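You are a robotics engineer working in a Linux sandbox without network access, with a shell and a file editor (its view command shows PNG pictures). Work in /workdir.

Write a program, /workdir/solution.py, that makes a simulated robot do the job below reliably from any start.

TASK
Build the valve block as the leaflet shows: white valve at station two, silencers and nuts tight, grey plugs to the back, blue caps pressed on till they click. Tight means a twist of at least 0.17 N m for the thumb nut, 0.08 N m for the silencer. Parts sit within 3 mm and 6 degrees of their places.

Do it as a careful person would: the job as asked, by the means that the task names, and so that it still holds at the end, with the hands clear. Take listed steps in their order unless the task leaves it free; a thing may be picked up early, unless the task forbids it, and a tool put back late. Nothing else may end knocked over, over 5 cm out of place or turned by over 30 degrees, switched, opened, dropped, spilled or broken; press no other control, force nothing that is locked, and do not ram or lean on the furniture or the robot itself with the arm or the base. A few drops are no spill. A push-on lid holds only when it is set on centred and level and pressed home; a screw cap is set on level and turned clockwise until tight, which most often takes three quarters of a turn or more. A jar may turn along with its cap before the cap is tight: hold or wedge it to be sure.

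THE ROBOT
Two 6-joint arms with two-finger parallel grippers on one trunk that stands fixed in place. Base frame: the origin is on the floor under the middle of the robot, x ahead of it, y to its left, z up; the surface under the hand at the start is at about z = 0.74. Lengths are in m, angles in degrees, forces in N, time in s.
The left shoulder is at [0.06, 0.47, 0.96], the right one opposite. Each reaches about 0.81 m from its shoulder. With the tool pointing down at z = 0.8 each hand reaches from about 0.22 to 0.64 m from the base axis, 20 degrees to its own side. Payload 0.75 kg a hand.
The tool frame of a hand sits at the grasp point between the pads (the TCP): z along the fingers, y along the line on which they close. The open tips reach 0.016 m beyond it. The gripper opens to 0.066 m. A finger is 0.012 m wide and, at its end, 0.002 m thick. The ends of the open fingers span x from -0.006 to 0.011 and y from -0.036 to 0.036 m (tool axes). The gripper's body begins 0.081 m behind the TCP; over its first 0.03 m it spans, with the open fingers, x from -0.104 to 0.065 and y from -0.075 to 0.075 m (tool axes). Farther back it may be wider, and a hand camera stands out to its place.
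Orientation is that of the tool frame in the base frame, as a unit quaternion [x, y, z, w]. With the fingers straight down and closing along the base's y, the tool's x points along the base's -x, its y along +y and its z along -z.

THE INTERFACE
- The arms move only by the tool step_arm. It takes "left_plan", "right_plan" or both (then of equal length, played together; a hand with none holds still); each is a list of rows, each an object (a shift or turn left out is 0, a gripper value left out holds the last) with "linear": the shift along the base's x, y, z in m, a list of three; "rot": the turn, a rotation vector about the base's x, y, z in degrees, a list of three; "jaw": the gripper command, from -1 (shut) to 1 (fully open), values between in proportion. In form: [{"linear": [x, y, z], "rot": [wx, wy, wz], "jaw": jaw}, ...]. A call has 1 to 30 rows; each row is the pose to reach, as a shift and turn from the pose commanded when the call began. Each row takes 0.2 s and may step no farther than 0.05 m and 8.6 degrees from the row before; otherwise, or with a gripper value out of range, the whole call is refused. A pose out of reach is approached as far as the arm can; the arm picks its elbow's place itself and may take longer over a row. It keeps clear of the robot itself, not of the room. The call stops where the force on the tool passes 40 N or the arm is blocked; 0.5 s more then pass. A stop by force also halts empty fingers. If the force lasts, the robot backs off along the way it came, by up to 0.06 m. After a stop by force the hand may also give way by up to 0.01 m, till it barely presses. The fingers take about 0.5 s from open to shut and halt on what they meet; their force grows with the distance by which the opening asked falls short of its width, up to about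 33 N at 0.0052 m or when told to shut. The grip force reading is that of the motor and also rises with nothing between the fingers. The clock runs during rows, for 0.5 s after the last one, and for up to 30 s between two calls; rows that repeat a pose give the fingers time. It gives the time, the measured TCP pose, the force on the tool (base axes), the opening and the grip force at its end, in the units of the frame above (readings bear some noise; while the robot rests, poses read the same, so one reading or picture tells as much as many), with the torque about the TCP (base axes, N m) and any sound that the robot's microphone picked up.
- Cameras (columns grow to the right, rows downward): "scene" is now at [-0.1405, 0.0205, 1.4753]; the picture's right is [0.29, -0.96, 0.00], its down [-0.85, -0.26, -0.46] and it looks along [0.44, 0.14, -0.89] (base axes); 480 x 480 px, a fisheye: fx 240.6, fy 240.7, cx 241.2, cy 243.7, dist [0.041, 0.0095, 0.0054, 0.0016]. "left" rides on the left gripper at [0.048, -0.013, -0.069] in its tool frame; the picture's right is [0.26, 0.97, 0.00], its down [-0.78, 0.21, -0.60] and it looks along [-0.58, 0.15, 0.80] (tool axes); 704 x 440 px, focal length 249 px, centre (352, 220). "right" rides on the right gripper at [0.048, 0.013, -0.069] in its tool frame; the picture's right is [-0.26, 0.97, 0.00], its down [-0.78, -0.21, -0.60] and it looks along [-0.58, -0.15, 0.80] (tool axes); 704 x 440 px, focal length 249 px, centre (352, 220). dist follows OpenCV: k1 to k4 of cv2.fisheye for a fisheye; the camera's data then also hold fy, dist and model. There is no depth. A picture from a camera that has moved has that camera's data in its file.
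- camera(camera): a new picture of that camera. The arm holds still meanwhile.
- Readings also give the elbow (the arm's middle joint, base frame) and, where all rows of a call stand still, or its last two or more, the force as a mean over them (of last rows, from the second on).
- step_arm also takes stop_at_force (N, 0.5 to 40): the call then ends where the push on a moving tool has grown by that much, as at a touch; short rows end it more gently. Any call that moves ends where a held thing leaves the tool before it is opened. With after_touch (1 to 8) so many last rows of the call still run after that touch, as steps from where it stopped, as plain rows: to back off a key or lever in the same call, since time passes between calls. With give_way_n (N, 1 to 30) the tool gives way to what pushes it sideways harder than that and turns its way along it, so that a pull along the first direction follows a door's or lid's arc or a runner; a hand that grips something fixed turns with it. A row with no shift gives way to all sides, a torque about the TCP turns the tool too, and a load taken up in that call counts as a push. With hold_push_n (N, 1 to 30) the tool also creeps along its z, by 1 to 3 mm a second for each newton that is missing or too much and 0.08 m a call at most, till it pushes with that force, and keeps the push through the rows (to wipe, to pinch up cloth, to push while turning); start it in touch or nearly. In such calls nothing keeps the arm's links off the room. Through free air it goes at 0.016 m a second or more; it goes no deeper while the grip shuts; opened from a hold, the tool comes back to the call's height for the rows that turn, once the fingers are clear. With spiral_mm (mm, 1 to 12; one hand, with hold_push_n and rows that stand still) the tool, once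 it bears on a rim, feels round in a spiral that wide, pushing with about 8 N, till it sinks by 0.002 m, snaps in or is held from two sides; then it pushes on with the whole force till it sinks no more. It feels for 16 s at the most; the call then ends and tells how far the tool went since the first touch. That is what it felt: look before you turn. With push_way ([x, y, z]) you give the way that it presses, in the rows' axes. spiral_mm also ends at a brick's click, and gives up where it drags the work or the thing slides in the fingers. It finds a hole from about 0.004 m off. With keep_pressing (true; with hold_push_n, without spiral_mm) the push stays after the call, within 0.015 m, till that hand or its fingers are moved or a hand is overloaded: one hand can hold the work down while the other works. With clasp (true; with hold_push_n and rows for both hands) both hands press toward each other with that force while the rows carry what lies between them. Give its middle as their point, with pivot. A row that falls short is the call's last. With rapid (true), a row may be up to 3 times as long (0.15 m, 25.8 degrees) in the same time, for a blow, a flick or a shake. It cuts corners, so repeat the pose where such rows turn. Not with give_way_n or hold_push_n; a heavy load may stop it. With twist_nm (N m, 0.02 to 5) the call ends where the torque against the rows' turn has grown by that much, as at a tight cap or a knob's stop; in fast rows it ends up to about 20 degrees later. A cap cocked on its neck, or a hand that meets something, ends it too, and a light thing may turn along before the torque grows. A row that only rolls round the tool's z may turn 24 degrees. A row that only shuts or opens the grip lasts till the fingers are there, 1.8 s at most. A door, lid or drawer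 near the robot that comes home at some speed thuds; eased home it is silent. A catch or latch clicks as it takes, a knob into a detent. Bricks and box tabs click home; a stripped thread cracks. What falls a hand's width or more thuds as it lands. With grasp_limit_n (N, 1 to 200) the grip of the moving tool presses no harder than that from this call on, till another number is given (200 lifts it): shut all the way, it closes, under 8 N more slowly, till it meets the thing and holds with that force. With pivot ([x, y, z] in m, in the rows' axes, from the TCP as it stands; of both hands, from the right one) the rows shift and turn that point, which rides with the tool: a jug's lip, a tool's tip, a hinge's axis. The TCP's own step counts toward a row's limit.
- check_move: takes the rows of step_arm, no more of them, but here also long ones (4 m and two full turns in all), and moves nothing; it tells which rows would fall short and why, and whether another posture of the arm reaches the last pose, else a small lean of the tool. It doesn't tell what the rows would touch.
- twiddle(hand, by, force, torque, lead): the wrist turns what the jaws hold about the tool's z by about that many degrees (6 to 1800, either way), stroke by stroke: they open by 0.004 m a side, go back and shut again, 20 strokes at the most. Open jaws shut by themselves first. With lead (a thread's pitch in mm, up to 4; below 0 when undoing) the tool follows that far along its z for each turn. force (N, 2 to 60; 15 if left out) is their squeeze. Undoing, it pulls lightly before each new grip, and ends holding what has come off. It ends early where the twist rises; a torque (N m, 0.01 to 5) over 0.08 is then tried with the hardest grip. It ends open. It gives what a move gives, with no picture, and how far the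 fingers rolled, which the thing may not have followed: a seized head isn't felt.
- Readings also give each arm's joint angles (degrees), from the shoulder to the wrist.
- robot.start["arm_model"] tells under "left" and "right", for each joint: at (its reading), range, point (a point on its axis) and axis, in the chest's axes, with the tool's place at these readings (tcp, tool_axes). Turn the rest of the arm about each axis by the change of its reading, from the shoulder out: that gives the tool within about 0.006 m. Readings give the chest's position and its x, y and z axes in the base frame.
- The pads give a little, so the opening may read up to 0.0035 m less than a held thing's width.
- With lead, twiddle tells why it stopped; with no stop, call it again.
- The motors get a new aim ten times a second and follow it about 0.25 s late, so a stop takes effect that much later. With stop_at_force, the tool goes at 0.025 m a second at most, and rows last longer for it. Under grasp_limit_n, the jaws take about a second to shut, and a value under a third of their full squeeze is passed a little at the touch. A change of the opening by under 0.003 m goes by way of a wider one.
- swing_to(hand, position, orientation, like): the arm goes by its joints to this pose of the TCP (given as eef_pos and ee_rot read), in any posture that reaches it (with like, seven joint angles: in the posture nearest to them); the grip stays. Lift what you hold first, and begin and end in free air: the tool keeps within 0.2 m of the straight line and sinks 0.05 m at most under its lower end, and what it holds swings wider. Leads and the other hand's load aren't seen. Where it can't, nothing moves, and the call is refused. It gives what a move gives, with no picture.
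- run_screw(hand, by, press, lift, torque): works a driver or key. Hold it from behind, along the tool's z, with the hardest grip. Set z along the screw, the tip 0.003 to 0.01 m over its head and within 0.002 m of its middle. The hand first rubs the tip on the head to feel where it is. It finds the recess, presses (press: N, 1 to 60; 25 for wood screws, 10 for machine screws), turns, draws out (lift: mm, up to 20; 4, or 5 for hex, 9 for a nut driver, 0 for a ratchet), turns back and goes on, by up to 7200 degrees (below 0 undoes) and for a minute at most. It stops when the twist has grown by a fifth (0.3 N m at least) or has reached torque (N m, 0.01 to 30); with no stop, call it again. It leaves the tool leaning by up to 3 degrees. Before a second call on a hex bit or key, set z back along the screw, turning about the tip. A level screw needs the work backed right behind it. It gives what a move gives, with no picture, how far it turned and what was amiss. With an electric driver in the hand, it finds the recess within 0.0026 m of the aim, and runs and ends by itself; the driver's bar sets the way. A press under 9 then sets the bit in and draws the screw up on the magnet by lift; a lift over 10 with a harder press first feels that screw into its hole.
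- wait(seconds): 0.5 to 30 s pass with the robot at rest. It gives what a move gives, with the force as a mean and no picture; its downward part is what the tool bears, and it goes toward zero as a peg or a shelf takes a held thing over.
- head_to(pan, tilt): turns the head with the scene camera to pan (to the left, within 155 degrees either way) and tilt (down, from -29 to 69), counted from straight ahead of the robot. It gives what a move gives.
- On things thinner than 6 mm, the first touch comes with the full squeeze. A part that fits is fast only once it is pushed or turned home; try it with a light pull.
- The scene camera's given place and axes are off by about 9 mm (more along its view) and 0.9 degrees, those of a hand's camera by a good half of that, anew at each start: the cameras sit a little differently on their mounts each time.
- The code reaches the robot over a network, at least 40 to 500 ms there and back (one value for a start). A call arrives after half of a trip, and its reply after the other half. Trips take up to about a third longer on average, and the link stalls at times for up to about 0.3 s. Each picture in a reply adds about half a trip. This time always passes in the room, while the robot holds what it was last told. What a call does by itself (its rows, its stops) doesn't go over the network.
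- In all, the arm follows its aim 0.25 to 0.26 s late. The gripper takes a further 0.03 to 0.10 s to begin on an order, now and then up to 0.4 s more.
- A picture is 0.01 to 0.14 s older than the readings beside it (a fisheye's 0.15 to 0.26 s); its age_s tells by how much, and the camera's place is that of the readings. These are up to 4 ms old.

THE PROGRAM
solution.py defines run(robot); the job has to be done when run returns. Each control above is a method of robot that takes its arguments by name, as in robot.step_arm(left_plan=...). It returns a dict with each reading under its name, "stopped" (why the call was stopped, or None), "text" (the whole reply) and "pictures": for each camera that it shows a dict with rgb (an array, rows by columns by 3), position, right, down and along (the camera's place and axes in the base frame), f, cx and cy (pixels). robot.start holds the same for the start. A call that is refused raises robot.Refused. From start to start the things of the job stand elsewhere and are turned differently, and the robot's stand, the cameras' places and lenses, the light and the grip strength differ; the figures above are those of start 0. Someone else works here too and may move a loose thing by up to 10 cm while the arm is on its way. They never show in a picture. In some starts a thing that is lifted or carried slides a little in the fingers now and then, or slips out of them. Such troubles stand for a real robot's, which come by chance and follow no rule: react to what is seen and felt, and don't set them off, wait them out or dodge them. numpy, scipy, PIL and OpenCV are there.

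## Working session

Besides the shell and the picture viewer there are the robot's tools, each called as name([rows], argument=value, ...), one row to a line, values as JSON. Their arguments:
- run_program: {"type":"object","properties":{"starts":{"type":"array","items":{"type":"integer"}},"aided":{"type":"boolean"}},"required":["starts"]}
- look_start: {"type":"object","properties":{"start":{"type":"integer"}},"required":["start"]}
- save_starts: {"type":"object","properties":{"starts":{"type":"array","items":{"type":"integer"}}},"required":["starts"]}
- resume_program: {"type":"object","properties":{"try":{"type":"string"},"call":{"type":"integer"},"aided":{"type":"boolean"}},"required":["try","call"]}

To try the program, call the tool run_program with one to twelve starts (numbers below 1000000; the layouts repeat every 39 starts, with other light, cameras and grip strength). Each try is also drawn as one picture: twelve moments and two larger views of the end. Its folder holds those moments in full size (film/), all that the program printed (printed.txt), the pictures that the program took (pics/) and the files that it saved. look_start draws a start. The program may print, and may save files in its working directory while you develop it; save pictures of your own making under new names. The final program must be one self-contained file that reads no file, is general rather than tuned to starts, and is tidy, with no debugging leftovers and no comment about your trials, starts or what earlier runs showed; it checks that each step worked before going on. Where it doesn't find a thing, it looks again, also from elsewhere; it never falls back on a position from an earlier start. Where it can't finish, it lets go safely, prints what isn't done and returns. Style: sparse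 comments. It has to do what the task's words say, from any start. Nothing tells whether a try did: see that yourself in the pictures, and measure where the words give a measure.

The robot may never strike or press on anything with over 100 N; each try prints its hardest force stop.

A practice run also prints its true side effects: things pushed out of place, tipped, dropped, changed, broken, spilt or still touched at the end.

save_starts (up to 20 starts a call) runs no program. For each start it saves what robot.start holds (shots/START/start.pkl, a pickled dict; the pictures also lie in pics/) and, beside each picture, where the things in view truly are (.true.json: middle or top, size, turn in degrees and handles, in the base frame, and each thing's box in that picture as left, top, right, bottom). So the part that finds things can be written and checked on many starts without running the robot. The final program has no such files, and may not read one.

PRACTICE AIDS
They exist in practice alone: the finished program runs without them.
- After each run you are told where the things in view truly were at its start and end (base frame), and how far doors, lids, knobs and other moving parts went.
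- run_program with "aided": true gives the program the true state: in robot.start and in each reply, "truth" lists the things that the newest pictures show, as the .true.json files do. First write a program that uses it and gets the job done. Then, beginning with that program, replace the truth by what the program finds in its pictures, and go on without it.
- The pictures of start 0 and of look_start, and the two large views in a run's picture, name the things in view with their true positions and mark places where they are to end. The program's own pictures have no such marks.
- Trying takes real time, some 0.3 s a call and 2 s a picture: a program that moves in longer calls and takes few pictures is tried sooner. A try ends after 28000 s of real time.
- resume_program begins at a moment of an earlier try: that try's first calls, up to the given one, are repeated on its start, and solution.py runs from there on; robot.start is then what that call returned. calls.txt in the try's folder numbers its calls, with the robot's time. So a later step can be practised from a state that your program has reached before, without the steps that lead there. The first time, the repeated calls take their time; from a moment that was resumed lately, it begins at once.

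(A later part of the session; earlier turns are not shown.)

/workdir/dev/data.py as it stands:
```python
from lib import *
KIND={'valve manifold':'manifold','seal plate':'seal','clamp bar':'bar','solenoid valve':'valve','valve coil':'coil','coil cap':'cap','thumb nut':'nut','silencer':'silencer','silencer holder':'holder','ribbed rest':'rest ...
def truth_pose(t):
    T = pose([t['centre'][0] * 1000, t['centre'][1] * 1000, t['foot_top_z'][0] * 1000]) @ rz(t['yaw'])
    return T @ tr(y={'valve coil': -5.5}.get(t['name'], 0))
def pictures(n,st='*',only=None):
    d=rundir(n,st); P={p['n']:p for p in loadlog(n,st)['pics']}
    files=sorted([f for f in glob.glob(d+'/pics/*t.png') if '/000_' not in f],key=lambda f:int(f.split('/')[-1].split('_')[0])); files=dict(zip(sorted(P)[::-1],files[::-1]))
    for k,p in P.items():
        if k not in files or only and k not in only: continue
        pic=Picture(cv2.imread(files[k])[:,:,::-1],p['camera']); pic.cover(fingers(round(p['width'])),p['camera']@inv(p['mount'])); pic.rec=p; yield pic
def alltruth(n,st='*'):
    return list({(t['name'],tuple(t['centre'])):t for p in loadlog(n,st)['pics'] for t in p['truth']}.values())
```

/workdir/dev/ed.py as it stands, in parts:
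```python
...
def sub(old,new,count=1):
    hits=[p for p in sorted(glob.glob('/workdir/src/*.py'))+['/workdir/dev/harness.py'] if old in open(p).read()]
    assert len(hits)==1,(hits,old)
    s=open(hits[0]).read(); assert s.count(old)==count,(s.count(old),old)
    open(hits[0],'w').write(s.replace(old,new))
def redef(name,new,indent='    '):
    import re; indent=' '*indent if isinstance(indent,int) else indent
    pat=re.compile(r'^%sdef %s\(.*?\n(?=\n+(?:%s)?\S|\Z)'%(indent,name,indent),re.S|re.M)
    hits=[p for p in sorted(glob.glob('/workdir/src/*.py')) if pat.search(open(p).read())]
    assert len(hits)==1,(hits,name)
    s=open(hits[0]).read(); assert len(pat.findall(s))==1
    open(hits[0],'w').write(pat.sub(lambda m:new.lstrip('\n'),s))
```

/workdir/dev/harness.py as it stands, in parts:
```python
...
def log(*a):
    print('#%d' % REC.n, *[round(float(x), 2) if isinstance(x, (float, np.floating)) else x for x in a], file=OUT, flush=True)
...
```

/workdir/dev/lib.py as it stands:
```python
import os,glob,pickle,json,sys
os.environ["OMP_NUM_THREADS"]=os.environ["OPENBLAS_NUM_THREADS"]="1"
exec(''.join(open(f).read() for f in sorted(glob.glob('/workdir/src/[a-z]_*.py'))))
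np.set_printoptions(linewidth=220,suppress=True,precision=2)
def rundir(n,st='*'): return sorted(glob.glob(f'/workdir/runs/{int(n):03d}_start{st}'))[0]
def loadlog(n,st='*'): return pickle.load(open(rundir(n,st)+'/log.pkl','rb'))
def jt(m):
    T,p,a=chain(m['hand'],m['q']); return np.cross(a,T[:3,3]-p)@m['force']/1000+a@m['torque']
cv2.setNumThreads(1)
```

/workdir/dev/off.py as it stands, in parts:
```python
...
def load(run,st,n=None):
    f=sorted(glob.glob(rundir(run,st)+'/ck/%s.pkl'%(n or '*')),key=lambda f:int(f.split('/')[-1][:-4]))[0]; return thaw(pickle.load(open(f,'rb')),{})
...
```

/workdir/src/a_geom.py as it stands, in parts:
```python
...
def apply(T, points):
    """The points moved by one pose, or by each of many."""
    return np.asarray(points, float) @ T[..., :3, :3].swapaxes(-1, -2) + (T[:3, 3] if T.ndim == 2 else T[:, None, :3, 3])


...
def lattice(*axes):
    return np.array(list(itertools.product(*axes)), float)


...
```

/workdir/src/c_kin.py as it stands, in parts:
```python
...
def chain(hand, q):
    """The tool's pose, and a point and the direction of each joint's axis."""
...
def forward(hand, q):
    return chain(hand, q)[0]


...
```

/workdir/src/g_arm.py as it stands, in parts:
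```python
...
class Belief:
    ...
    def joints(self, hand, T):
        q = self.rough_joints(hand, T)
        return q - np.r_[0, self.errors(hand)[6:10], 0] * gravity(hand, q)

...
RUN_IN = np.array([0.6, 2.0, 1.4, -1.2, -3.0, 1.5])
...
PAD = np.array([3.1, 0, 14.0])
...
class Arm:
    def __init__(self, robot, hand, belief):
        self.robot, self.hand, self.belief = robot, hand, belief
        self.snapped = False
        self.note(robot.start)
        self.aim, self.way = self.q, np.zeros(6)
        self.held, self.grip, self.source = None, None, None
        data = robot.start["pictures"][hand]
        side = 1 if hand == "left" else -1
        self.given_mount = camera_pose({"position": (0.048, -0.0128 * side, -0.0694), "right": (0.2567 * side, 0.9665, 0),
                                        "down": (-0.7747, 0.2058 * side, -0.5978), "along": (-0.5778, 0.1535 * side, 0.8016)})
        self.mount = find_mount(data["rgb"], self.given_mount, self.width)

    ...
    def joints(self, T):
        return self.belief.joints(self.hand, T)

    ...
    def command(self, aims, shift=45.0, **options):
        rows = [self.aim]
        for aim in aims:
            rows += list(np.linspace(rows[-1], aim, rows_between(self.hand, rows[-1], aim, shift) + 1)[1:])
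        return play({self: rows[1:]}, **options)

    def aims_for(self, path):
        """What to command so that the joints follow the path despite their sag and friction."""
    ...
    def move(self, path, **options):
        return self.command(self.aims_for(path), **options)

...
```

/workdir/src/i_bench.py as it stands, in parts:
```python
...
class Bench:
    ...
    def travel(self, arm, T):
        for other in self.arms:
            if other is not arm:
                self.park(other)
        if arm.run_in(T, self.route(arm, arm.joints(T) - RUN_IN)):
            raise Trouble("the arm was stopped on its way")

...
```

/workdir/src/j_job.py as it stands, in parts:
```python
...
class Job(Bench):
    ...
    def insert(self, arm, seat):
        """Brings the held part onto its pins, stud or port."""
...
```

```bash
cd /workdir; cat dev/harness.py; cat dev/g.sh dev/r.sh dev/ed.py
```

```text
# ======== dev harness
import pickle, time, os, sys, traceback
cv2.setNumThreads(1)
np.set_printoptions(linewidth=220, suppress=True, precision=2)
OUT = open('out.txt', 'w')
def log(*a):
    print('#%d' % REC.n, *[round(float(x), 2) if isinstance(x, (float, np.floating)) else x for x in a], file=OUT, flush=True)
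class Rec:
    def __init__(s, robot):
        s.said = '', 0; s._r = robot; s.start = robot.start; s.Refused = robot.Refused; s.n = 0; s.log = []; s.truth = robot.start.get('truth'); s.last = robot.start
    def __getattr__(s, name):
        if name.startswith('__'): raise AttributeError(name)
        def f(**k):
            r = getattr(s._r, name)(**k); s.n += 1
            if r.get('truth') and name == 'camera': s.truth = r['truth']
            if 'clock' in r: s.last = r
            s.log.append(dict(n=s.n, name=name, k=k, r={a: b for a, b in r.items() if a != 'pictures'}))
            ex = [l for l in r['text'].split('\n') if l and not l.startswith(('left_', 'right_', 'chest', 'head', 'clock', 'left joints', 'right joints', 'taken', 'stops so far'))]
            if ex and 'torque grew' not in ex[0] and (ex[0][:22] != s.said[0] or s.n > s.said[1] + 12): s.said = ex[0][:22], s.n; log('   >>', name, [e.replace('; the commanded pose is now the measured one', '').replace(', approached as far as the arm can', '') for e in ex])
            return r
        return f
def truth_pose(t):
    T = pose([t['centre'][0] * 1000, t['centre'][1] * 1000, t['foot_top_z'][0] * 1000]) @ rz(t['yaw'])
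    return T @ tr(y={'valve coil': -5.5}.get(t['name'], 0))
NAMES = {'manifold': 'valve manifold', 'seal': 'seal plate', 'bar': 'clamp bar', 'valve': 'solenoid valve', 'white valve': 'solenoid valve', 'coil': 'valve coil', 'cap': 'coil cap', 'nut': 'thumb nut', 'silencer': 'silencer', 'rest': 'ribbed rest', 'holder': 'silencer holder', 'leaflet': 'leaflet'}
def truths():
    t = REC.truth or []
    return t['things'] if isinstance(t, dict) else t
def true_near(kind, T):
    c = [t for t in truths() if NAMES[kind] == t['name']]
    return min(c, key=lambda t: norm((truth_pose(t) - T)[:3, 3])) if c else None
def rel_truth(kind, T):
    t, m = true_near(kind, T), true_near('manifold', T)
    if not t or not m: return None
    R = inv(truth_pose(m)) @ truth_pose(t)
    return np.r_[R[:3, 3], yaw_of(R), t['tilt']].round(1)
PICS = []
_look = Arm.look
def look(self):
    p = _look(self); p.n = REC.n
    p.rec = dict(n=REC.n, hand=self.hand, q=self.q, width=self.width, camera=p.camera, tool=self.tool(), mount=self.mount, fits=[], truth=truths(),
                 things=[(t.kind, t.T, t.seat is not None, t is self.held) for t in JOB.things]); PICS.append(p.rec)
    return p
Arm.look = look
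_upd = Belief.update
def upd(self, view, hand, fit, floor):
    d = twist_of(inv(view(self.x)) @ fit.T)
    if abs(d).max() > 2.5 and JOB.table_points is not None: log('manifold', hand, 'q', fit.quality, 'seen', int(fit.seen), d)
    _upd(self, view, hand, fit, floor)
Belief.update = upd
MOVES = []
_play = play
def play(plans, **o):
    before = {a: (a.q, a.aim) for a in plans}; r = _play(plans, **o)
    for a in plans: MOVES.append(dict(n=REC.n, hand=a.hand, q0=before[a][0], aim0=before[a][1], aims=np.array(plans[a]), q=a.q, held=a.held and a.held.kind, stopped=r, force=a.force, torque=a.torque))
    return r
def hook(cls, name):
    def deco(f):
        g = getattr(cls, name); setattr(cls, name, lambda *a, **k: f(lambda: g(*a, **k), *a, **k))
    return deco
def P6(T): return np.r_[T[:3, 3], yaw_of(T), tilt_of(T)].round(1)
def mark(p, kind, T, q=1): p.rec['fits'].append((kind, None, inv(p.camera) @ T, q, 0))
QS = []
@hook(Picture, 'fit')
def _(go, *a, **k):
    f = go(); QS.append(f.quality); return f
Trouble.__init__ = lambda s, m: (log('TROUBLE', m), Exception.__init__(s, m))[1]
@hook(Bench, 'see_manifold')
def _(go, s, p, *a):
    QS.clear(); r = go(); mark(p, 'manifold', s.manifold.T)
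    if not r and s.table_points is not None: log('  no manifold', max(QS))
    return r
@hook(Bench, 'gather')
def _(go, s, found, least):
    old = list(s.things); go()
    for t in s.others(*old):
        if t.score < 0.45 or s.table_points is not None: log('  found', t.kind, t.score, P6(t.T).round())
@hook(Bench, 'calibrate')
def _(go, s, ps, e):
    r = go(); log('CAL', r, s.belief.errors(ps[0].arm.hand)[:6].round(1)); return r
@hook(Bench, 'locate')
def _(go, s, p, t):
    T = t.T; QS.clear(); mark(p, t.kind, T, 0); r = go(); mark(p, t.kind, t.T); log('  locate', r, max(QS), twist_of(inv(T) @ t.T).round(1)); return r
@hook(Bench, 'see_held')
def _(go, s, p):
    a = p.arm; G = a.grip; QS.clear(); mark(p, a.held.kind, a.tool() @ G, 0)
    try: go()
    finally:
        d = twist_of(tr(*-PAD) @ a.grip @ inv(G) @ tr(*PAD)).round(1); mark(p, a.held.kind, a.tool() @ a.grip)
        if abs(d).max() > 1 or max(QS) < .5: log('  held', max(QS), d)
@hook(Bench, 'off_seat')
def _(go, s, p, t):
    QS.clear(); r = go(); log('  SITS', t.kind, max(QS), r if r is None else P6(r), 'truth', rel_truth(t.kind, t.T)); mark(p, t.kind, t.T if r is None else t.T @ r); return r
@hook(Job, 'next_move')
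def _(go, s, *a, **k):
    m = go()
    if m is None: return log('  no way', a[0][0].kind)
    A = m.thing.T @ m.grip.T; B = (m.place if m.seat is None else s.manifold.T @ m.seat) @ m.grip.T
    log('MOVE', m.thing.kind, m.arm.hand, 'w', m.grip.width, P6(m.thing.T).round(), 'lean', round(180 - tilt_of(A)), '->', P6(m.place).round() if m.seat is None else 'seat %s' % m.seat[0, 3], 'lean', round(180 - tilt_of(B)), m.arm.joints(B).round()); return m
@hook(Job, 'pick')
def _(go, s, arm, t, g):
    r = go(); log('  picked', r, QS[-1], 'w', arm.width, twist_of(tr(*-PAD) @ arm.grip @ g.T @ tr(*PAD)).round(1) if r else ''); return r
@hook(Job, 'aim_at_seat')
def _(go, s, arm, seat):
    r = go(); T = arm.tool() @ arm.grip; tt = rel_truth(arm.held.kind, T); S = np.r_[seat[:3, 3], 0, 0]
    log('  at', P6(inv(s.manifold.T) @ T) - S, 'truth', None if tt is None else tt - S, 'F', arm.force.round()); return r
@hook(Arm, 'home_in')
def _(go, s, T, point, *a):
    n = REC.n; m = s.miss(T, point); go()
    if REC.n - n > 6: log('  home', REC.n - n, m.round(1), s.miss(T, point).round(1))
@hook(Arm, 'roll')
def _(go, s, to, **k):
    r = go()
    if k and k.get("step", 23) > 5 and r: log("  roll", k, round(s.q[5]), s.torque[2], s.width, r[-75:-45])
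    return r
@hook(Job, 'drag')
def _(go, s, stud, by):
    T = s.manifold.T; log('DRAG', stud, by.round()); go(); log('  dragged', (apply(s.manifold.T, (*stud, 0)) - apply(T, (*stud, 0))).round(), P6(s.manifold.T))
@hook(Job, 'best_site')
def _(go, s):
    r = go(); log('SITE', P6(s.manifold.T), *(() if r is None else ('->', P6(r), [t.kind for t in s.in_lane(r)]))); return r
@hook(Job, 'tighten')
def _(go, s, arm, t):
    n = REC.n; r = go(); log('  TIGHT', r, [float(m['torque'][2]) for m in MOVES if m['n'] > n and len(m['aims']) == 1 and abs(m['aims'][0][5] - m['aim0'][5] - 4) < 1e-6]); return r
@hook(Job, 'take_hold')
def _(go, s, arm, t, h, roll):
    r = go()
    if not r: log('  bad hold', h, arm.width)
    return r
@hook(Job, 'fill_seat')
def _(go, s, *a):
    checkpoint(); go()
def freeze(o, memo):
    if id(o) in memo: return memo[id(o)]
    if o is REC: return ('@', 'REC')
    if isinstance(o, Shape):
        for n, x in SHAPES.items():
            if x is o: return ('@', 'SHAPES[%r]' % n)
    if isinstance(o, list): return [freeze(x, memo) for x in o]
    if isinstance(o, tuple): return ('#', type(o).__name__, [freeze(x, memo) for x in o])
    if isinstance(o, dict): return {k: freeze(x, memo) for k, x in o.items()}
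    if type(o).__module__ == Job.__module__ and hasattr(o, '__dict__'):
        d = memo[id(o)] = {'@class': type(o).__name__}; d.update({k: freeze(x, memo) for k, x in o.__dict__.items()}); return d
    return o
def thaw(o, memo):
    if id(o) in memo: return memo[id(o)]
    if isinstance(o, tuple):
        if o[0] == '@': return eval(o[1])
        x = [thaw(x, memo) for x in o[2]]; return tuple(x) if o[1] == 'tuple' else globals()[o[1]](*x)
    if isinstance(o, list): return [thaw(x, memo) for x in o]
    if isinstance(o, dict):
        if '@class' not in o: return {k: thaw(x, memo) for k, x in o.items()}
        c = globals()[o['@class']]; r = memo[id(o)] = c.__new__(c); r.__dict__.update({k: thaw(x, memo) for k, x in o.items() if k != '@class'}); return r
    return o
def checkpoint(tag=''):
    os.makedirs('ck', exist_ok=True); pickle.dump(freeze(JOB, {}), open('ck/%d.pkl' % REC.n, 'wb')); log('CK', tag, int(REC.last['clock']), 'cpu', int(time.process_time()), 'mb', __import__('resource').getrusage(0).ru_maxrss // 1024)
def run(robot):
    global REC, JOB
    REC = Rec(robot)
    try:
        if RESUME:
            REC.n = RESUME[1]; JOB = thaw(pickle.load(open('/workdir/runs/%s/ck/%d.pkl' % RESUME, 'rb')), {})
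        else: JOB = Job(REC)
        main(JOB)
    except Exception:
        log(traceback.format_exc()); print(traceback.format_exc()[-500:])
    finally:
        pickle.dump(dict(log=REC.log, pics=PICS, moves=MOVES), open('log.pkl', 'wb'))
#!/bin/bash
# g.sh run [pattern] [width]
for d in /workdir/runs/$1*; do echo "== $(basename $d) $(grep CK $d/out.txt | tail -1)"; grep -E "${2:-TROUBLE|>>|SITE|DOUBT|Error}" $d/out.txt | grep -v "heard: snap" | cut -c1-${3:-170}; done
#!/bin/bash
# r.sh run_start from to [width]
awk -F'[# ]' -v a=$2 -v b=$3 '$2>=a && $2<=b' /workdir/runs/$1/out.txt | cut -c1-${4:-170} | tr -s ' '
import glob
def sub(old,new,count=1):
    hits=[p for p in sorted(glob.glob('/workdir/src/*.py'))+['/workdir/dev/harness.py'] if old in open(p).read()]
    assert len(hits)==1,(hits,old)
    s=open(hits[0]).read(); assert s.count(old)==count,(s.count(old),old)
    open(hits[0],'w').write(s.replace(old,new))
def redef(name,new,indent='    '):
    import re; indent=' '*indent if isinstance(indent,int) else indent
    pat=re.compile(r'^%sdef %s\(.*?\n(?=\n+(?:%s)?\S|\Z)'%(indent,name,indent),re.S|re.M)
    hits=[p for p in sorted(glob.glob('/workdir/src/*.py')) if pat.search(open(p).read())]
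    assert len(hits)==1,(hits,name)
    s=open(hits[0]).read(); assert len(pat.findall(s))==1
    open(hits[0],'w').write(pat.sub(lambda m:new.lstrip('\n'),s))
```

```bash
cd /workdir; cat runs/042_start22/out.txt | cut -c1-200 | head -60; cat dev/calls.py; cat dev/off.py
```

```text
#12 CAL 0.75 [-0.7  0.1 -0.1  3.8 -0.5  2.1]
#32 CAL 0.89 [-0.3 -0.   0.1  0.6 -0.5 -2.4]
#42 SITE [ 472.3 -188.5  740.   -87.5    0. ]
#42 CK  104 cpu 78 mb 253
#42 MOVE silencer right w 16 [ 396. -410.  750.  -53.   92.] lean 39 -> [ 330.  -10.  740. -150.    0.] lean 52 [  42.   49.   88.   68.   57. -123.]
#46   locate True 0.73 [ 0.9 -0.3 -0.4 -0.1 -0.  -0. ]
#112   home 65 [ 30.8  16.5 -48.2  -0.8  -0.7   0.1] [ 4.1 -0.9 -9.4  0.1 -0.9  0. ]
#178   home 65 [ 3.6 -1.3 -9.4  0.1 -0.9  0.1] [ 5.8 -0.4 -9.  -0.2 -1.7  0.1]
#244   home 65 [ 5.7 -0.6 -8.5 -0.3 -1.6  0.1] [ 5.1 -1.4 -9.2 -0.  -1.4  0.3]
#248   picked False 0.54 w 27.9 
#248 MOVE silencer right w 16 [ 396. -411.  750.  -53.   92.] lean 39 -> [ 330.  -10.  740. -150.    0.] lean 52 [  42.   49.   88.   68.   57. -123.]
#251   locate True 0.72 [11.7 -2.2 -0.7 -0.1 -8.3 -0. ]
#317   home 65 [ 33.1  12.8 -51.6   0.   -0.3  -8.2] [ 6.1 -0.9 -7.8 -0.4 -1.6  0.5]
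#383   home 65 [ 6.  -0.6 -7.8 -0.4 -1.5  0.4] [ 4.8 -0.7 -9.  -0.2 -1.3  0.2]
#449   home 65 [ 5.1 -0.8 -9.2 -0.2 -1.2  0. ] [ 5.3  0.2 -7.7  0.3 -1.4  0.1]
#451   picked True 0.47 w 14.3 [ 0.9 -0.   7.4 -0.3  1.3 -0. ]
#455   held 0.58 [ 2.  -0.1  0.8  0.2  0.6 -0.2]
#464 MOVE silencer right w 16 [ 329.   -9.  740. -150.    0.] lean 0 -> seat -134.0 lean 0 [ 46.  60.  40.  -1.  80. -15.]
#467   locate True 0.81 [-0.7  3.  -1.4 -0.  -0.2 -0. ]
#473   picked True 0.64 w 14.8 [-1.2  0.  -0.4 -0.3  0.  -0. ]
#476   at [ 1.7 -1.6 22.9 85.7  0.6] truth [  2.2  -0.1  23.  -46.    1. ] F [ 0. -1.  2.]
#481   at [-1.1  1.4  6.6 85.4  1. ] truth [ -0.6   3.1   7.  -46.    1. ] F [-9. -9.  6.]
#484   at [ 1.1 -0.9 21.2 84.8  0.3] truth [  1.3   1.   21.  -47.    1. ] F [-0. -1.  2.]
#497   home 13 [  0.8   1.1 -14.2   0.1  -0.3  -0. ] [ 0.6  1.1 -1.4  0.5 -0.1  0. ]
#500   at [-0.2 -0.4  3.9 84.9  0.1] truth [  0.3   1.    4.  -47.    0. ] F [-5. -7. 10.]
#507 manifold right q 0.69 seen 377 [-0.13 -2.96  0.05  0.02 -0.01  0.95]
#507 Traceback (most recent call last):
  File "solution.py", line 2047, in run
    main(JOB)
    ~~~~^^^^^
  File "solution.py", line 2055, in main
    while job.steps_left(): job.fill_seat()
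                            ~~~~~~~~~~~~~^^
  File "solution.py", line 1942, in <lambda>
    g = getattr(cls, name); setattr(cls, name, lambda *a, **k: f(lambda: g(*a, **k), *a, **k))
                                                               ~^^^^^^^^^^^^^^^^^^^^^^^^^^^^^
  File "solution.py", line 2015, in _
    checkpoint(); go()
                  ~~^^
  File "solution.py", line 1942, in <lambda>
    g = getattr(cls, name); setattr(cls, name, lambda *a, **k: f(lambda: g(*a, **k), *a, **k))
                                                                         ~^^^^^^^^^
  File "solution.py", line 1833, in fill_seat
    self.advance()
    ~~~~~~~~~~~~^^
  File "solution.py", line 1731, in advance
    self.carry_out(move)
    ~~~~~~~~~~~~~~^^^^^^
  File "solution.py", line 1716, in carry_out
    self.secure(arm, seat)
    ~~~~~~~~~~~^^^^^^^^^^^
  File "solution.py", line 1689, in secure
    tight = thing.kind in TWISTS and self.tighten(arm, thing)
                                     ~~~~~~~~~~~~^^^^^^^^^^^^
  File "solution.py", line 1942, in <lambda>
    g = getattr(cls, name); setattr(cls, name, lambda *a, **k: f(lambda: g(*a, **k), *a, **k))
                                                               ~^^^^^^^^^^^^^^^^^^^^^^^^^^^^^
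  File "solution.py", line 2007, in _
    n = REC.n; r = go(); log('  TIGHT', r, [float(m['torque'][2]) for m in MOVES if m['n'] > n and len(m['aims']) == 1 and abs(m['aims'][0][5] - m['aim0'][5] - 4) < 1e-6]); return r
                   ~~^^
from lib import *
r=sys.argv[1].split(':'); a,b=int(sys.argv[2]),int(sys.argv[3]); only=sys.argv[4] if len(sys.argv)>4 else ''
L=loadlog(*r); M={m['n']:m for m in L['moves']}
for e in L['log']:
    if a<=e['n']<=b and e['name']!='camera' and 'clock' in e['r']:
        h='left' if 'left_plan' in e['k'] or e['k'].get('hand')=='left' else 'right'; r=e['r']; o={k:v for k,v in e['k'].items() if 'plan' not in k}; pl=e['k'].get(h+'_plan',[{}])
        what='jaw' if 'jaw' in pl[0] else 'n%d'%len(pl)
        s=' '.join(map(str,[e['n'],what,o or '',(np.array(r[h+'_eef_pos'])*1000).round(1).tolist(),'q6',r[h+'_joint angles'][6],'w',round(1000*r[h+'_gripper_width'],1),'g',round(r[h+'_grasp_force']),'F',np.round(r[h+'_contact_force']).astype(int).tolist(),'Tz',r[h+'_ft_torque'][2],(r['stopped'] or '')[20:50]])).replace(', ',' ')
        if any(x in s for x in only.split(',')): print(s)
from data import *
def thaw(o, memo):
    if id(o) in memo: return memo[id(o)]
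    if isinstance(o, tuple):
        if o[0] == '@': return None if o[1]=='REC' else eval(o[1])
        x = [thaw(x, memo) for x in o[2]]; return tuple(x) if o[1] == 'tuple' else globals()[o[1]](*x)
    if isinstance(o, list): return [thaw(x, memo) for x in o]
    if isinstance(o, dict):
        if '@class' not in o: return {k: thaw(x, memo) for k, x in o.items()}
        c = globals()[o['@class']]; r = memo[id(o)] = c.__new__(c); r.__dict__.update({k: thaw(x, memo) for k, x in o.items() if k != '@class'}); return r
    return o
def load(run,st,n=None):
    f=sorted(glob.glob(rundir(run,st)+'/ck/%s.pkl'%(n or '*')),key=lambda f:int(f.split('/')[-1][:-4]))[0]; return thaw(pickle.load(open(f,'rb')),{})
def P6(T): return np.r_[T[:3, 3], yaw_of(T), tilt_of(T)].round(1)
```

```bash
cd /workdir/dev; cat > /tmp/t.py <<'E'
import sys; sys.path.insert(0,'/workdir/dev')
from lib import *
L=loadlog('042','22')
np.set_printoptions(linewidth=200,suppress=True,precision=2)
for m in L['moves']:
    if 46<=m['n']<=64: print(m['n'],m['q'],m['aims'][-1],m['force'].round(),m['stopped'], forward('right',m['q'])[:3,3].round(1))
E
timeout 100 python /tmp/t.py
```

```text
48 [ -9.9   19.77 151.1  122.8   33.91  14.6 ] [ -9.76  20.27 151.21 123.12  34.26  14.52] [-0. -0.  2.] None [ 363.  -427.8  771.8]
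49 [ -9.91  19.77 151.12 122.7   33.9   14.6 ] [ -9.77  20.05 151.48 122.68  33.89  14.99] [-0. -1.  3.] None [ 362.7 -427.7  771.7]
50 [ -9.54  19.77 151.13 123.1   33.49  14.9 ] [ -9.77  20.07 151.48 122.68  33.89  15.2 ] [-2. -1.  3.] None [ 362.2 -427.2  770.9]
51 [ -9.54  19.78 151.14 123.1   33.48  14.9 ] [ -9.77  20.07 151.48 122.68  33.89  15.25] [-2. -0.  4.] None [ 362.1 -427.2  770.8]
52 [ -9.53  19.8  151.13 123.1   33.48  14.9 ] [ -9.77  20.07 151.48 122.68  33.89  15.31] [-1. -0.  4.] None [ 362.1 -427.1  770.7]
53 [ -9.51  19.82 151.12 123.1   33.43  14.9 ] [ -9.77  20.07 151.48 122.68  33.89  15.37] [-2. -1.  4.] None [ 362.  -427.1  770.5]
54 [ -9.51  19.82 151.12 123.1   33.43  14.9 ] [ -9.77  20.07 151.48 122.68  33.89  15.46] [-1. -1.  3.] None [ 362.  -427.1  770.5]
55 [ -9.49  19.83 151.13 123.09  33.43  15.5 ] [ -9.77  20.07 151.48 122.68  33.89  15.54] [-1.  2.  4.] None [ 361.9 -427.   770.4]
56 [ -9.57  20.1  151.13 122.99  33.61  15.3 ] [ -9.77  20.07 151.48 122.68  33.89  15.33] [-1.  2.  4.] None [ 361.2 -426.7  769.4]
57 [ -9.59  20.1  151.12 122.89  33.6   15.3 ] [ -9.77  20.07 151.48 122.68  33.89  15.26] [-0.  2.  3.] None [ 361.2 -426.7  769.4]
58 [ -9.6   20.1  151.12 122.9   33.6   15.3 ] [ -9.77  20.07 151.48 122.68  33.89  15.23] [-0.  2.  3.] None [ 361.2 -426.8  769.4]
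59 [ -9.6   20.12 151.11 122.9   33.59  15.3 ] [ -9.77  20.07 151.48 122.68  33.89  15.19] [-0.  1.  4.] None [ 361.2 -426.8  769.3]
60 [ -9.6   20.11 151.12 122.9   33.59  15.3 ] [ -9.77  20.07 151.48 122.68  33.89  15.16] [0. 2. 5.] None [ 361.1 -426.8  769.3]
61 [ -9.67  20.08 150.33 123.19  33.91  14.9 ] [ -9.76  20.27 151.21 123.12  34.26  14.52] [ 2. -1.  3.] None [ 368.3 -427.9  772.1]
62 [ -9.69  20.91 150.38 122.88  33.89  14.8 ] [ -9.54  21.11 150.7  123.07  33.77  14.88] [1. 1. 3.] None [ 364.8 -427.1  767.6]
63 [ -9.72  21.26 150.46 123.19  33.9   14.1 ] [ -9.54  21.28 150.7  123.07  33.64  14.89] [4. 0. 4.] None [ 363.6 -427.4  765.7]
64 [ -9.72  21.26 150.49 123.19  33.89  14.1 ] [ -9.54  21.28 150.7  123.07  33.64  15.09] [1. 1. 4.] None [ 363.3 -427.4  765.6]
```

```bash
cd /workdir/dev; ls ../runs | cut -c1-3 | sort | uniq -c | tail -12; cat lib.py data.py | head -60; cat > /tmp/t.py <<'E'
import sys,re; sys.path.insert(0,'/workdir/dev')
from data import *
np.set_printoptions(linewidth=200,suppress=True,precision=2)
def slopes(hand,q,point=PAD):
    T, points, axes = chain(hand, q)
    return np.c_[np.radians(np.cross(axes, apply(T, point) - points)), axes].T
W=np.array([1, 1, 0.5, 0.5, 0.5, 1])
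def cover(hand,q,s):
    A=np.vstack([W[:,None]*slopes(hand,q)*s,0.1*np.eye(6)]); out=[]
    for d in ((.5,0),(-.5,0),(0,.5),(0,-.5)):
        b=np.r_[W*np.r_[d,-1,0,0,0],np.zeros(6)]
        r=lsq_linear(A,b,([0]*5+[-np.inf],np.inf),method='bvls'); out.append(np.sqrt(2*r.cost))
    return max(out)
rows=[]
for d in sorted(glob.glob('/workdir/runs/04[0-2]*'))+sorted(glob.glob('/workdir/runs/039*')):
    try: L=pickle.load(open(d+'/log.pkl','rb'))
    except Exception: continue
    M={m['n']:m for m in L['moves']}
    homes={int(m[1]):int(m[2]) for m in re.finditer(r'#(\d+)\s+home (\d+)',open(d+'/out.txt').read())}
    for n,c in homes.items():
        if n in M:
            m=M[n]; alt=sorted((cover(m['hand'],m['q'],np.array([a,1,1,b,e,1])),(a,b,e)) for a in (1,-1) for b in (1,-1) for e in (1,-1))[0]
            rows.append((cover(m['hand'],m['q'],np.sign(RUN_IN)),c,d[-11:],n,m['q'].round(),alt))
rows.sort(key=lambda r:-r[0])
for r in rows[:25]: print(round(r[0],2),*r[1:5],round(r[5][0],2),r[5][1])
print(len(rows)); 
for r in sorted(rows,key=lambda r:-r[1])[:25]: print(round(r[0],2),*r[1:5],round(r[5][0],2),r[5][1])
E
timeout 500 python /tmp/t.py
```

```text
      3 031
      1 032
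      1 033
      1 034
      1 035
      1 036
      1 037
      3 038
      8 039
      8 040
     12 041
     12 042
import os,glob,pickle,json,sys
os.environ["OMP_NUM_THREADS"]=os.environ["OPENBLAS_NUM_THREADS"]="1"
exec(''.join(open(f).read() for f in sorted(glob.glob('/workdir/src/[a-z]_*.py'))))
np.set_printoptions(linewidth=220,suppress=True,precision=2)
def rundir(n,st='*'): return sorted(glob.glob(f'/workdir/runs/{int(n):03d}_start{st}'))[0]
def loadlog(n,st='*'): return pickle.load(open(rundir(n,st)+'/log.pkl','rb'))
def jt(m):
    T,p,a=chain(m['hand'],m['q']); return np.cross(a,T[:3,3]-p)@m['force']/1000+a@m['torque']
cv2.setNumThreads(1)
from lib import *
KIND={'valve manifold':'manifold','seal plate':'seal','clamp bar':'bar','solenoid valve':'valve','valve coil':'coil','coil cap':'cap','thumb nut':'nut','silencer':'silencer','silencer holder':'holder','ribbed rest':'rest','leaflet':'leaflet'}
def truth_pose(t):
    T = pose([t['centre'][0] * 1000, t['centre'][1] * 1000, t['foot_top_z'][0] * 1000]) @ rz(t['yaw'])
    return T @ tr(y={'valve coil': -5.5}.get(t['name'], 0))
def pictures(n,st='*',only=None):
    d=rundir(n,st); P={p['n']:p for p in loadlog(n,st)['pics']}
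    files=sorted([f for f in glob.glob(d+'/pics/*t.png') if '/000_' not in f],key=lambda f:int(f.split('/')[-1].split('_')[0])); files=dict(zip(sorted(P)[::-1],files[::-1]))
    for k,p in P.items():
        if k not in files or only and k not in only: continue
        pic=Picture(cv2.imread(files[k])[:,:,::-1],p['camera']); pic.cover(fingers(round(p['width'])),p['camera']@inv(p['mount'])); pic.rec=p; yield pic
def alltruth(n,st='*'):
    return list({(t['name'],tuple(t['centre'])):t for p in loadlog(n,st)['pics'] for t in p['truth']}.values())
0.71 65 042_start22 449 [ -7.  21. 152. 137.  33.  11.] 0.18 (1, 1, 1)
0.71 65 042_start22 317 [ -7.  21. 152. 136.  34.  12.] 0.18 (1, 1, 1)
0.71 65 042_start22 383 [ -7.  21. 152. 136.  33.  12.] 0.18 (1, 1, 1)
0.71 65 042_start22 244 [-10.  20. 151. 123.  34.  15.] 0.18 (1, 1, 1)
0.71 65 042_start22 112 [-10.  21. 151. 124.  34.  14.] 0.18 (1, 1, 1)
0.71 65 042_start22 178 [-10.  21. 151. 122.  34.  16.] 0.18 (1, 1, 1)
0.61 17 041_start33 1011 [ -31.   26.  136. -101.   32.  -28.] 0.15 (-1, -1, -1)
0.1 8 042_start28 56 [-51.  64.  49.  42.  44. 108.] 0.1 (1, 1, -1)
0.08 7 041_start33 458 [ -14.   60.   51.  -18.   53. -136.] 0.08 (1, -1, -1)
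0.08 9 041_start29 1096 [-32.  21. 129.  11.  46.  30.] 0.08 (1, -1, -1)
0.08 8 041_start25 583 [ -1.  28. 109.  -3.  36.  -2.] 0.07 (-1, 1, -1)
0.07 11 041_start24 611 [-18.  63.  42.  -8.  55.   6.] 0.07 (1, -1, -1)
0.07 9 041_start32 795 [-30.  27. 114.   0.  39.  28.] 0.07 (-1, 1, -1)
0.07 10 041_start27 787 [36. 37. 97. -3. 49.  8.] 0.07 (-1, 1, -1)
0.07 8 041_start35 1032 [63. 38. 95. -1. 47.  6.] 0.07 (-1, 1, -1)
0.07 8 041_start25 55 [-47.  38.  94.  -2.  49.  11.] 0.07 (-1, 1, -1)
0.07 9 041_start24 113 [-49.  39.  91.  -4.  51.  37.] 0.07 (-1, 1, -1)
0.07 8 041_start34 104 [ 49.  58.  53.   2.  60. -14.] 0.07 (1, -1, -1)
0.07 8 041_start32 894 [-38.  57.  55.  13.  56. -44.] 0.07 (1, -1, -1)
0.07 7 041_start35 820 [ 51.  60.  50.   8.  57. -31.] 0.07 (1, -1, -1)
0.07 7 042_start37 55 [-53.  42.  85.  -2.  53.   7.] 0.07 (-1, 1, -1)
0.07 8 042_start59 74 [58. 51. 67. -3. 60. -1.] 0.07 (1, -1, -1)
0.07 7 041_start29 1059 [64. 54. 61. -3. 57.  6.] 0.07 (-1, 1, -1)
0.07 7 041_start25 909 [-63.  47.  76.  -3.  58.  -4.] 0.07 (-1, 1, -1)
0.07 7 041_start35 674 [62. 51. 66. -1. 61.  5.] 0.07 (1, -1, -1)
130
0.71 65 042_start22 449 [ -7.  21. 152. 137.  33.  11.] 0.18 (1, 1, 1)
0.71 65 042_start22 317 [ -7.  21. 152. 136.  34.  12.] 0.18 (1, 1, 1)
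0.71 65 042_start22 383 [ -7.  21. 152. 136.  33.  12.] 0.18 (1, 1, 1)
0.71 65 042_start22 244 [-10.  20. 151. 123.  34.  15.] 0.18 (1, 1, 1)
0.71 65 042_start22 112 [-10.  21. 151. 124.  34.  14.] 0.18 (1, 1, 1)
0.71 65 042_start22 178 [-10.  21. 151. 122.  34.  16.] 0.18 (1, 1, 1)
0.61 17 041_start33 1011 [ -31.   26.  136. -101.   32.  -28.] 0.15 (-1, -1, -1)
0.06 16 041_start25 397 [  49.   44.   72.    1.   62. -162.] 0.06 (-1, 1, -1)
0.06 15 041_start29 957 [-49.  50.  54.  -1.  78.  29.] 0.06 (1, -1, -1)
0.07 14 041_start27 268 [-39.  40.  80.  -2.  62.  36.] 0.06 (-1, 1, -1)
0.06 13 041_start25 374 [  49.   44.   71.    1.   62. -162.] 0.06 (-1, 1, -1)
0.06 13 042_start22 497 [  46.   60.   39.   -1.   82. -159.] 0.06 (-1, 1, -1)
0.06 13 041_start32 720 [  51.   50.   55.   -4.   76. -162.] 0.06 (-1, 1, -1)
0.06 13 041_start27 857 [  49.   41.   70.   -3.   71. -163.] 0.06 (-1, 1, -1)
0.06 13 041_start29 911 [ -49.   49.   54.   -2.   79. -162.] 0.06 (1, -1, -1)
0.06 13 041_start24 839 [ -49.   42.   67.   -3.   72. -163.] 0.06 (1, -1, -1)
0.07 12 041_start29 825 [-59.  51.  66.  -1.  65. -26.] 0.07 (-1, 1, -1)
0.06 12 041_start25 796 [ 56.  49.  55.  12.  56. -38.] 0.06 (1, -1, -1)
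0.06 12 041_start25 705 [ 56.  49.  55.  13.  57. -39.] 0.06 (1, -1, -1)
0.06 12 041_start32 175 [  46.   52.   56.   -4.   72. -160.] 0.06 (-1, 1, -1)
0.06 12 041_start24 272 [ -45.   41.   74.   -3.   65. -160.] 0.06 (-1, 1, -1)
0.06 12 041_start35 586 [  46.   37.   78.   -1.   64. -162.] 0.06 (-1, 1, -1)
0.06 12 041_start27 702 [ -45.   37.   78.   -2.   67. -163.] 0.06 (-1, 1, -1)
0.07 11 041_start24 611 [-18.  63.  42.  -8.  55.   6.] 0.07 (1, -1, -1)
0.07 11 041_start29 244 [59. 42. 81. -2. 57.  0.] 0.07 (-1, 1, -1)
```

```bash
cd /workdir/dev; cat > /tmp/e.py <<'E'
import sys; sys.path.insert(0,'/workdir/dev')
from ed import *
redef('edge_to','''
    def edge_to(self, T, point):
        miss = self.miss(T, point)
        step, _ = self.steer(self.q, self.sides, miss - np.clip(0.5 * miss, -0.5, 0.5), point)
        return self.command([self.aim + step] * 2)
''')
redef('run_in','''
    def steer(self, q, sides, wanted, point=PAD):
        """A small step in which no joint but the last turns back against its friction, and how badly it misses."""
        weights = np.array([1, 1, 0.5, 0.5, 0.5, 1])
        A = np.vstack([weights[:, None] * self.slopes(q, point) * np.sign(sides), 0.1 * np.eye(6)])
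        found = lsq_linear(A, np.r_[weights * wanted, np.zeros(6)], ([0, 0, 0, 0, 0, -np.inf], np.inf), method="bvls")
        return np.sign(sides) * found.x, found.cost

    def sides_for(self, T):
        """A run-in from which the tool can go on downward and to any side."""
        q, slants = self.joints(T), lattice((-0.35, 0.35), (-0.35, 0.35), [-1], [0], [0], [0])
        choices = RUN_IN * lattice((1, -1), [1], [1], (1, -1), (1, -1), [1])
        return min(choices, key=lambda sides: max(0.03, *(self.steer(q, sides, slant)[1] for slant in slants)))

    def run_in(self, T, path=()):
        """Goes along the path and on to T, and reckons the command, which drifts, from where it ends."""
        self.sides = self.sides_for(T)
        stopped = self.move([*path, *(self.joints(T) - k * self.sides for k in (1, 1, 0.5, 0.15, 0, 0))])
        if not stopped:
            self.aim = self.aims_for([self.q])[0]
        return stopped
''')
sub("self.aim, self.way = self.q, np.zeros(6)","self.aim, self.way, self.sides = self.q, np.zeros(6), RUN_IN")
sub("arm.joints(T) - RUN_IN)","arm.joints(T) - arm.sides_for(T))")
E
python /tmp/e.py; grep -n "run_in(\|edge_to(\|\.move(\|command(" ../src/*.py; cat ../runs/042_start56/out.txt | cut -c1-200 | head -30; cat lay.py; cat plansim.py
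```

```text
../src/g_arm.py:160:    def command(self, aims, shift=45.0, **options):
../src/g_arm.py:176:        return self.command(self.aims_for(path), **options)
../src/g_arm.py:191:    def run_in(self, T, path=()):
../src/g_arm.py:194:        stopped = self.move([*path, *(self.joints(T) - k * self.sides for k in (1, 1, 0.5, 0.15, 0, 0))])
../src/g_arm.py:203:        return self.command([self.resting_aim() + SAG * torques] * 2)
../src/g_arm.py:218:        return self.move([self.raised(self.q, z) for z in heights])
../src/g_arm.py:235:    def edge_to(self, T, point):
../src/g_arm.py:238:        return self.command([self.aim + step] * 2)
../src/g_arm.py:246:                if self.run_in(tr(z=drop) @ T, rise):
../src/g_arm.py:254:                if self.edge_to(tr(z=max(2, -0.6 * miss[2] - 1)) @ T, point):
../src/g_arm.py:264:            self.edge_to(tr(z=height - step - 0.5) @ T, point)
../src/i_bench.py:61:        if arm.run_in(T, self.route(arm, arm.joints(T) - arm.sides_for(T))):
../src/i_bench.py:65:        if norm((arm.tool() - PARK[arm.hand])[:3, 3]) > 70 and arm.move(self.route(arm, arm.joints(PARK[arm.hand]))):
../src/j_job.py:349:        arm.move([arm.joints(pose(s * (by + 14 * unit(by))) @ start) for s in np.r_[np.linspace(0.1, 1, 10), 1]])
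#12 CAL 0.7 [ 0.4  0.1  0.1 -2.  -0.8 -2.8]
#31 CAL 0.7 [-1.   0.   0.3  4.5  1.4 -2.6]
#41 SITE [ 566.6 -146.8  740.    91.2    0. ] -> [ 416.6 -191.8  740.    90.     0. ] ['rest', 'bar', 'silencer', 'cap', 'cap', 'cap', 'nut']
#41 CK  101 cpu 67 mb 256
#41 MOVE bar right w 16 [ 492. -443.  755.   68.    0.] lean 0 -> [290. -40. 740.  60.   0.] lean 0 [64. 45. 81. -5. 52.  6.]
#44   locate True 0.91 [ 0.4 -1.2  0.2 -0.   0.3 -0.2]
#50   picked True 0.83 w 15.2 [-0.6 -0.   0.8  0.1 -0.3  0. ]
#62 MOVE silencer right w 16 [ 368. -226.  740.   -0.    0.] lean 0 -> [ 300. -120.  740.   30.    0.] lean 0 [ 58.  32. 101.  -5.  45.   0.]
#65   locate True 0.73 [ 1.3 -0.3 -0.3 -0.   0.1  0. ]
#72   picked True 0.64 w 14.8 [-1.4  0.   0.  -0.4  0.3  0. ]
#85 MOVE cap right w 18 [ 458. -190.  740.    0.    0.] lean 0 -> [ 430. -420.  740.  -30.    0.] lean 0 [ 10.  28. 115.  -5.  35.  12.]
#88   locate True 0.73 [ 0.1  0.4  0.1  0.  -0.   0. ]
#96   picked True 0.64 w 17.0 [-0.3 -0.  -0.4 -0.3  0.5 -0. ]
#109 MOVE cap right w 18 [471. -27. 739.  -0.   0.] lean 15 -> [ 430. -460.  740. -120.    0.] lean 15 [ 12.  26. 122. -34.  29.  99.]
#112   locate True 0.72 [-3.5  1.8  0.6  0.  -0.1  0. ]
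#120   picked True 0.74 w 16.8 [ 0.3 -0.  -1.2 -0.2 -0.  -0. ]
#133 MOVE cap right w 18 [ 422. -168.  739.    0.    0.] lean 0 -> [280.  10. 740.  30.   0.] lean 0 [67. 52. 66. -5. 60.  9.]
#136   locate True 0.69 [-0.4  0.5  1.3  0.  -0.   0. ]
#142   picked True 0.66 w 16.8 [-1.  -0.   1.3 -0.1  0.  -0. ]
#154 MOVE nut right w 24 [ 433. -244.  740.    0.    0.] lean 0 -> [ 300. -240.  740.   30.    0.] lean 0 [ 47.  24. 124.  -5.  31. -11.]
#157   locate True 0.53 [ 0.3  0.1  1.6  0.  -0.   0. ]
#163   picked True 0.52 w 22.4 [-1.   0.   1.2 -0.2 -0.2 -0. ]
#177 DRAG (-98, -16) [-64. -34.   0.]
#192   dragged [-80. -27.   0.] [ 516.7 -173.3  740.    73.7    0. ]
#192 DRAG (98, -16) [-72. -13.   0.]
#207 manifold right q 0.68 seen 664 [ 2.44  8.5   0.12 -0.01  0.02 -5.99]
#207   dragged [-78. -15.   0.] [ 455.1 -194.9  740.    83.7    0. ]
#207 DRAG (98, -16) [-39.   4.   0.]
#223   dragged [-46.   5.   0.] [ 426.7 -192.7  740.    94.2    0. ]
#223 DRAG (-98, -16) [-17.  -1.   0.]
from off import *
def draw(job,name='/tmp/a.png',extra=()):
    im=np.full((620,1200,3),255,np.uint8); px=lambda P:np.c_[600-P[:,1],820-P[:,0]].astype(np.int32)
    for p in px(job.table_points): im[p[1],p[0]]=(0,160,0)
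    for h in HANDS:
        for r in (590,740): cv2.circle(im,tuple(px(SHOULDER[h][None])[0].tolist()),r,(220,220,220))
    col={'seal':(0,0,255),'cap':(255,0,0),'valve':(150,150,0),'silencer':(0,170,220),'coil':(0,0,0),'nut':(200,0,200)}
    for t in [*job.things,*extra]:
        for c in t.shape.corners: cv2.polylines(im,[cv2.convexHull(px(apply(t.T,c)))],True,col.get(t.kind,(130,130,130)))
    if name: cv2.imwrite(name,im)
    return im
from off import *
import time
def layout(s,rng):
    for d in sorted(glob.glob('/workdir/runs/*_start*'))[::-1]:
        run,st=d.split('/')[-1].split('_start')
        if int(run)>=27 and int(st)%39==s and st!='43' and os.path.isdir(d+'/ck') and min(int(f[:-4]) for f in os.listdir(d+'/ck'))<100: return load(run,st)
def why(job,out):
    kind,seat=job.steps_left()[0]; g=grips_for(kind); f=lambda a:np.round(a,0).tolist()
    out.append('M%s seat %s free %s%s'%(f(P6(job.manifold.T)[[0,1,3]]),f(seat_costs(job.arms,kind,job.manifold.T,seat,Relief(job.things))[1].min((0,2))),f(seat_costs(job.arms,kind,job.manifold.T,seat)[1].min((0,2))),''))
    for t in job.loose(kind): out.append('| %s pick %s free %s'%(f(P6(t.T)[[0,1,3,4]]),f(grip_costs(job.arms,g,t.T,Relief(job.others(t)),12).min(1)),f(grip_costs(job.arms,g,t.T).min(1))))
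def sim(s,seed,topple=0):
    rng=np.random.default_rng(s+1000*seed); job=layout(s,rng); out=[]
    if job is None: return
    job.last_loss=None
    if len(job.things)<22: return print(s,'incomplete')
    def carry(m):
        if m is None: out.append('NOWAY:'+job.steps_left()[0][0]+('(lane)' if job.site is not None else '')); why(job,out); raise StopIteration
        A=m.thing.T@m.grip.T; B=(m.place if m.seat is None else job.manifold.T@m.seat)@m.grip.T
        if rng.random()<topple:
            rests=KINDS[m.thing.kind].rests
            for _ in range(200):
                T=tr(*(m.thing.middle()[:2]+rng.normal(size=2)*40),TABLE)@rz(rng.uniform(0,360))@rests[rng.integers(len(rests))]
                if T[0,3]>job.table_points[:,0].min()-40 and Relief(job.others(m.thing)).room(apply(T,m.thing.shape.edges[:,:3])).min()>1: m.thing.T=T; out.append('!%s%s'%(m.thing.kind[:3],P6(T)[[0,1,4]].astype(int).tolist())); return
        la,lb=round(180-tilt_of(A)),round(180-tilt_of(B))
        if m.seat is None: m.thing.T=tr(*rng.normal(size=2)*2.5)@yawed(m.place[:3,3],rng.normal())@m.place; out.append('%s:%s%d>%d'%(m.thing.kind[:3],m.arm.hand[0],la,lb) if max(la,lb)>25 or m.thing.kind in('seal','bar') else m.thing.kind[:3])
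        else:
            m.thing.seat=m.seat; job.belief.x[42:]+=rng.normal(size=3)*[1,1,.3]; job.place_assembly()
            if lb>16 or m.thing.kind=='seal': out.append('%s=%s%d%s'%(m.thing.kind[:3],m.arm.hand[0],lb,'o'*int(abs(apply(m.grip.T,PAD)[0])>20)))
    def drag(stud,by): out.append('DRAG%d'%norm((job.site-job.manifold.T)[:2,3])); job.belief.x[42:]=np.r_[job.site[:2,3],yaw_of(job.site)]+rng.normal(size=3)*[5,7,2]; job.place_assembly(); job.site=job.best_site()
    job.carry_out,job.drag,job.forget=carry,drag,lambda t:None; t=time.time(); job.site=job.best_site(); m0=P6(job.manifold.T)[[0,1,3]].astype(int).tolist()
    try:
        while job.steps_left():
            job.advance() if job.site is None else job.bring_manifold()
            if len(out)>50: out.append('LOOP'); break
    except StopIteration: pass
    print(s,m0,'%ds'%(time.time()-t),' '.join(out),flush=True); return job
if len(sys.argv)>2:
    for s in eval(sys.argv[1]): sim(s,int(sys.argv[2]),float(sys.argv[3]) if len(sys.argv)>3 else 0)
```

```bash
cd /workdir/dev; ls ../runs/042_start56 ../runs/042_start56/film
```

```text
../runs/042_start56:
calls.txt
ck
film
film.png
log.pkl
out.txt
pics
printed.txt
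solution.py

../runs/042_start56/film:
00_0s.png
01_13s.png
02_41s.png
03_63s.png
04_101s.png
05_152s.png
06_192s.png
07_229s.png
08_294s.png
09_346s.png
10_431s.png
11_488s.png
```

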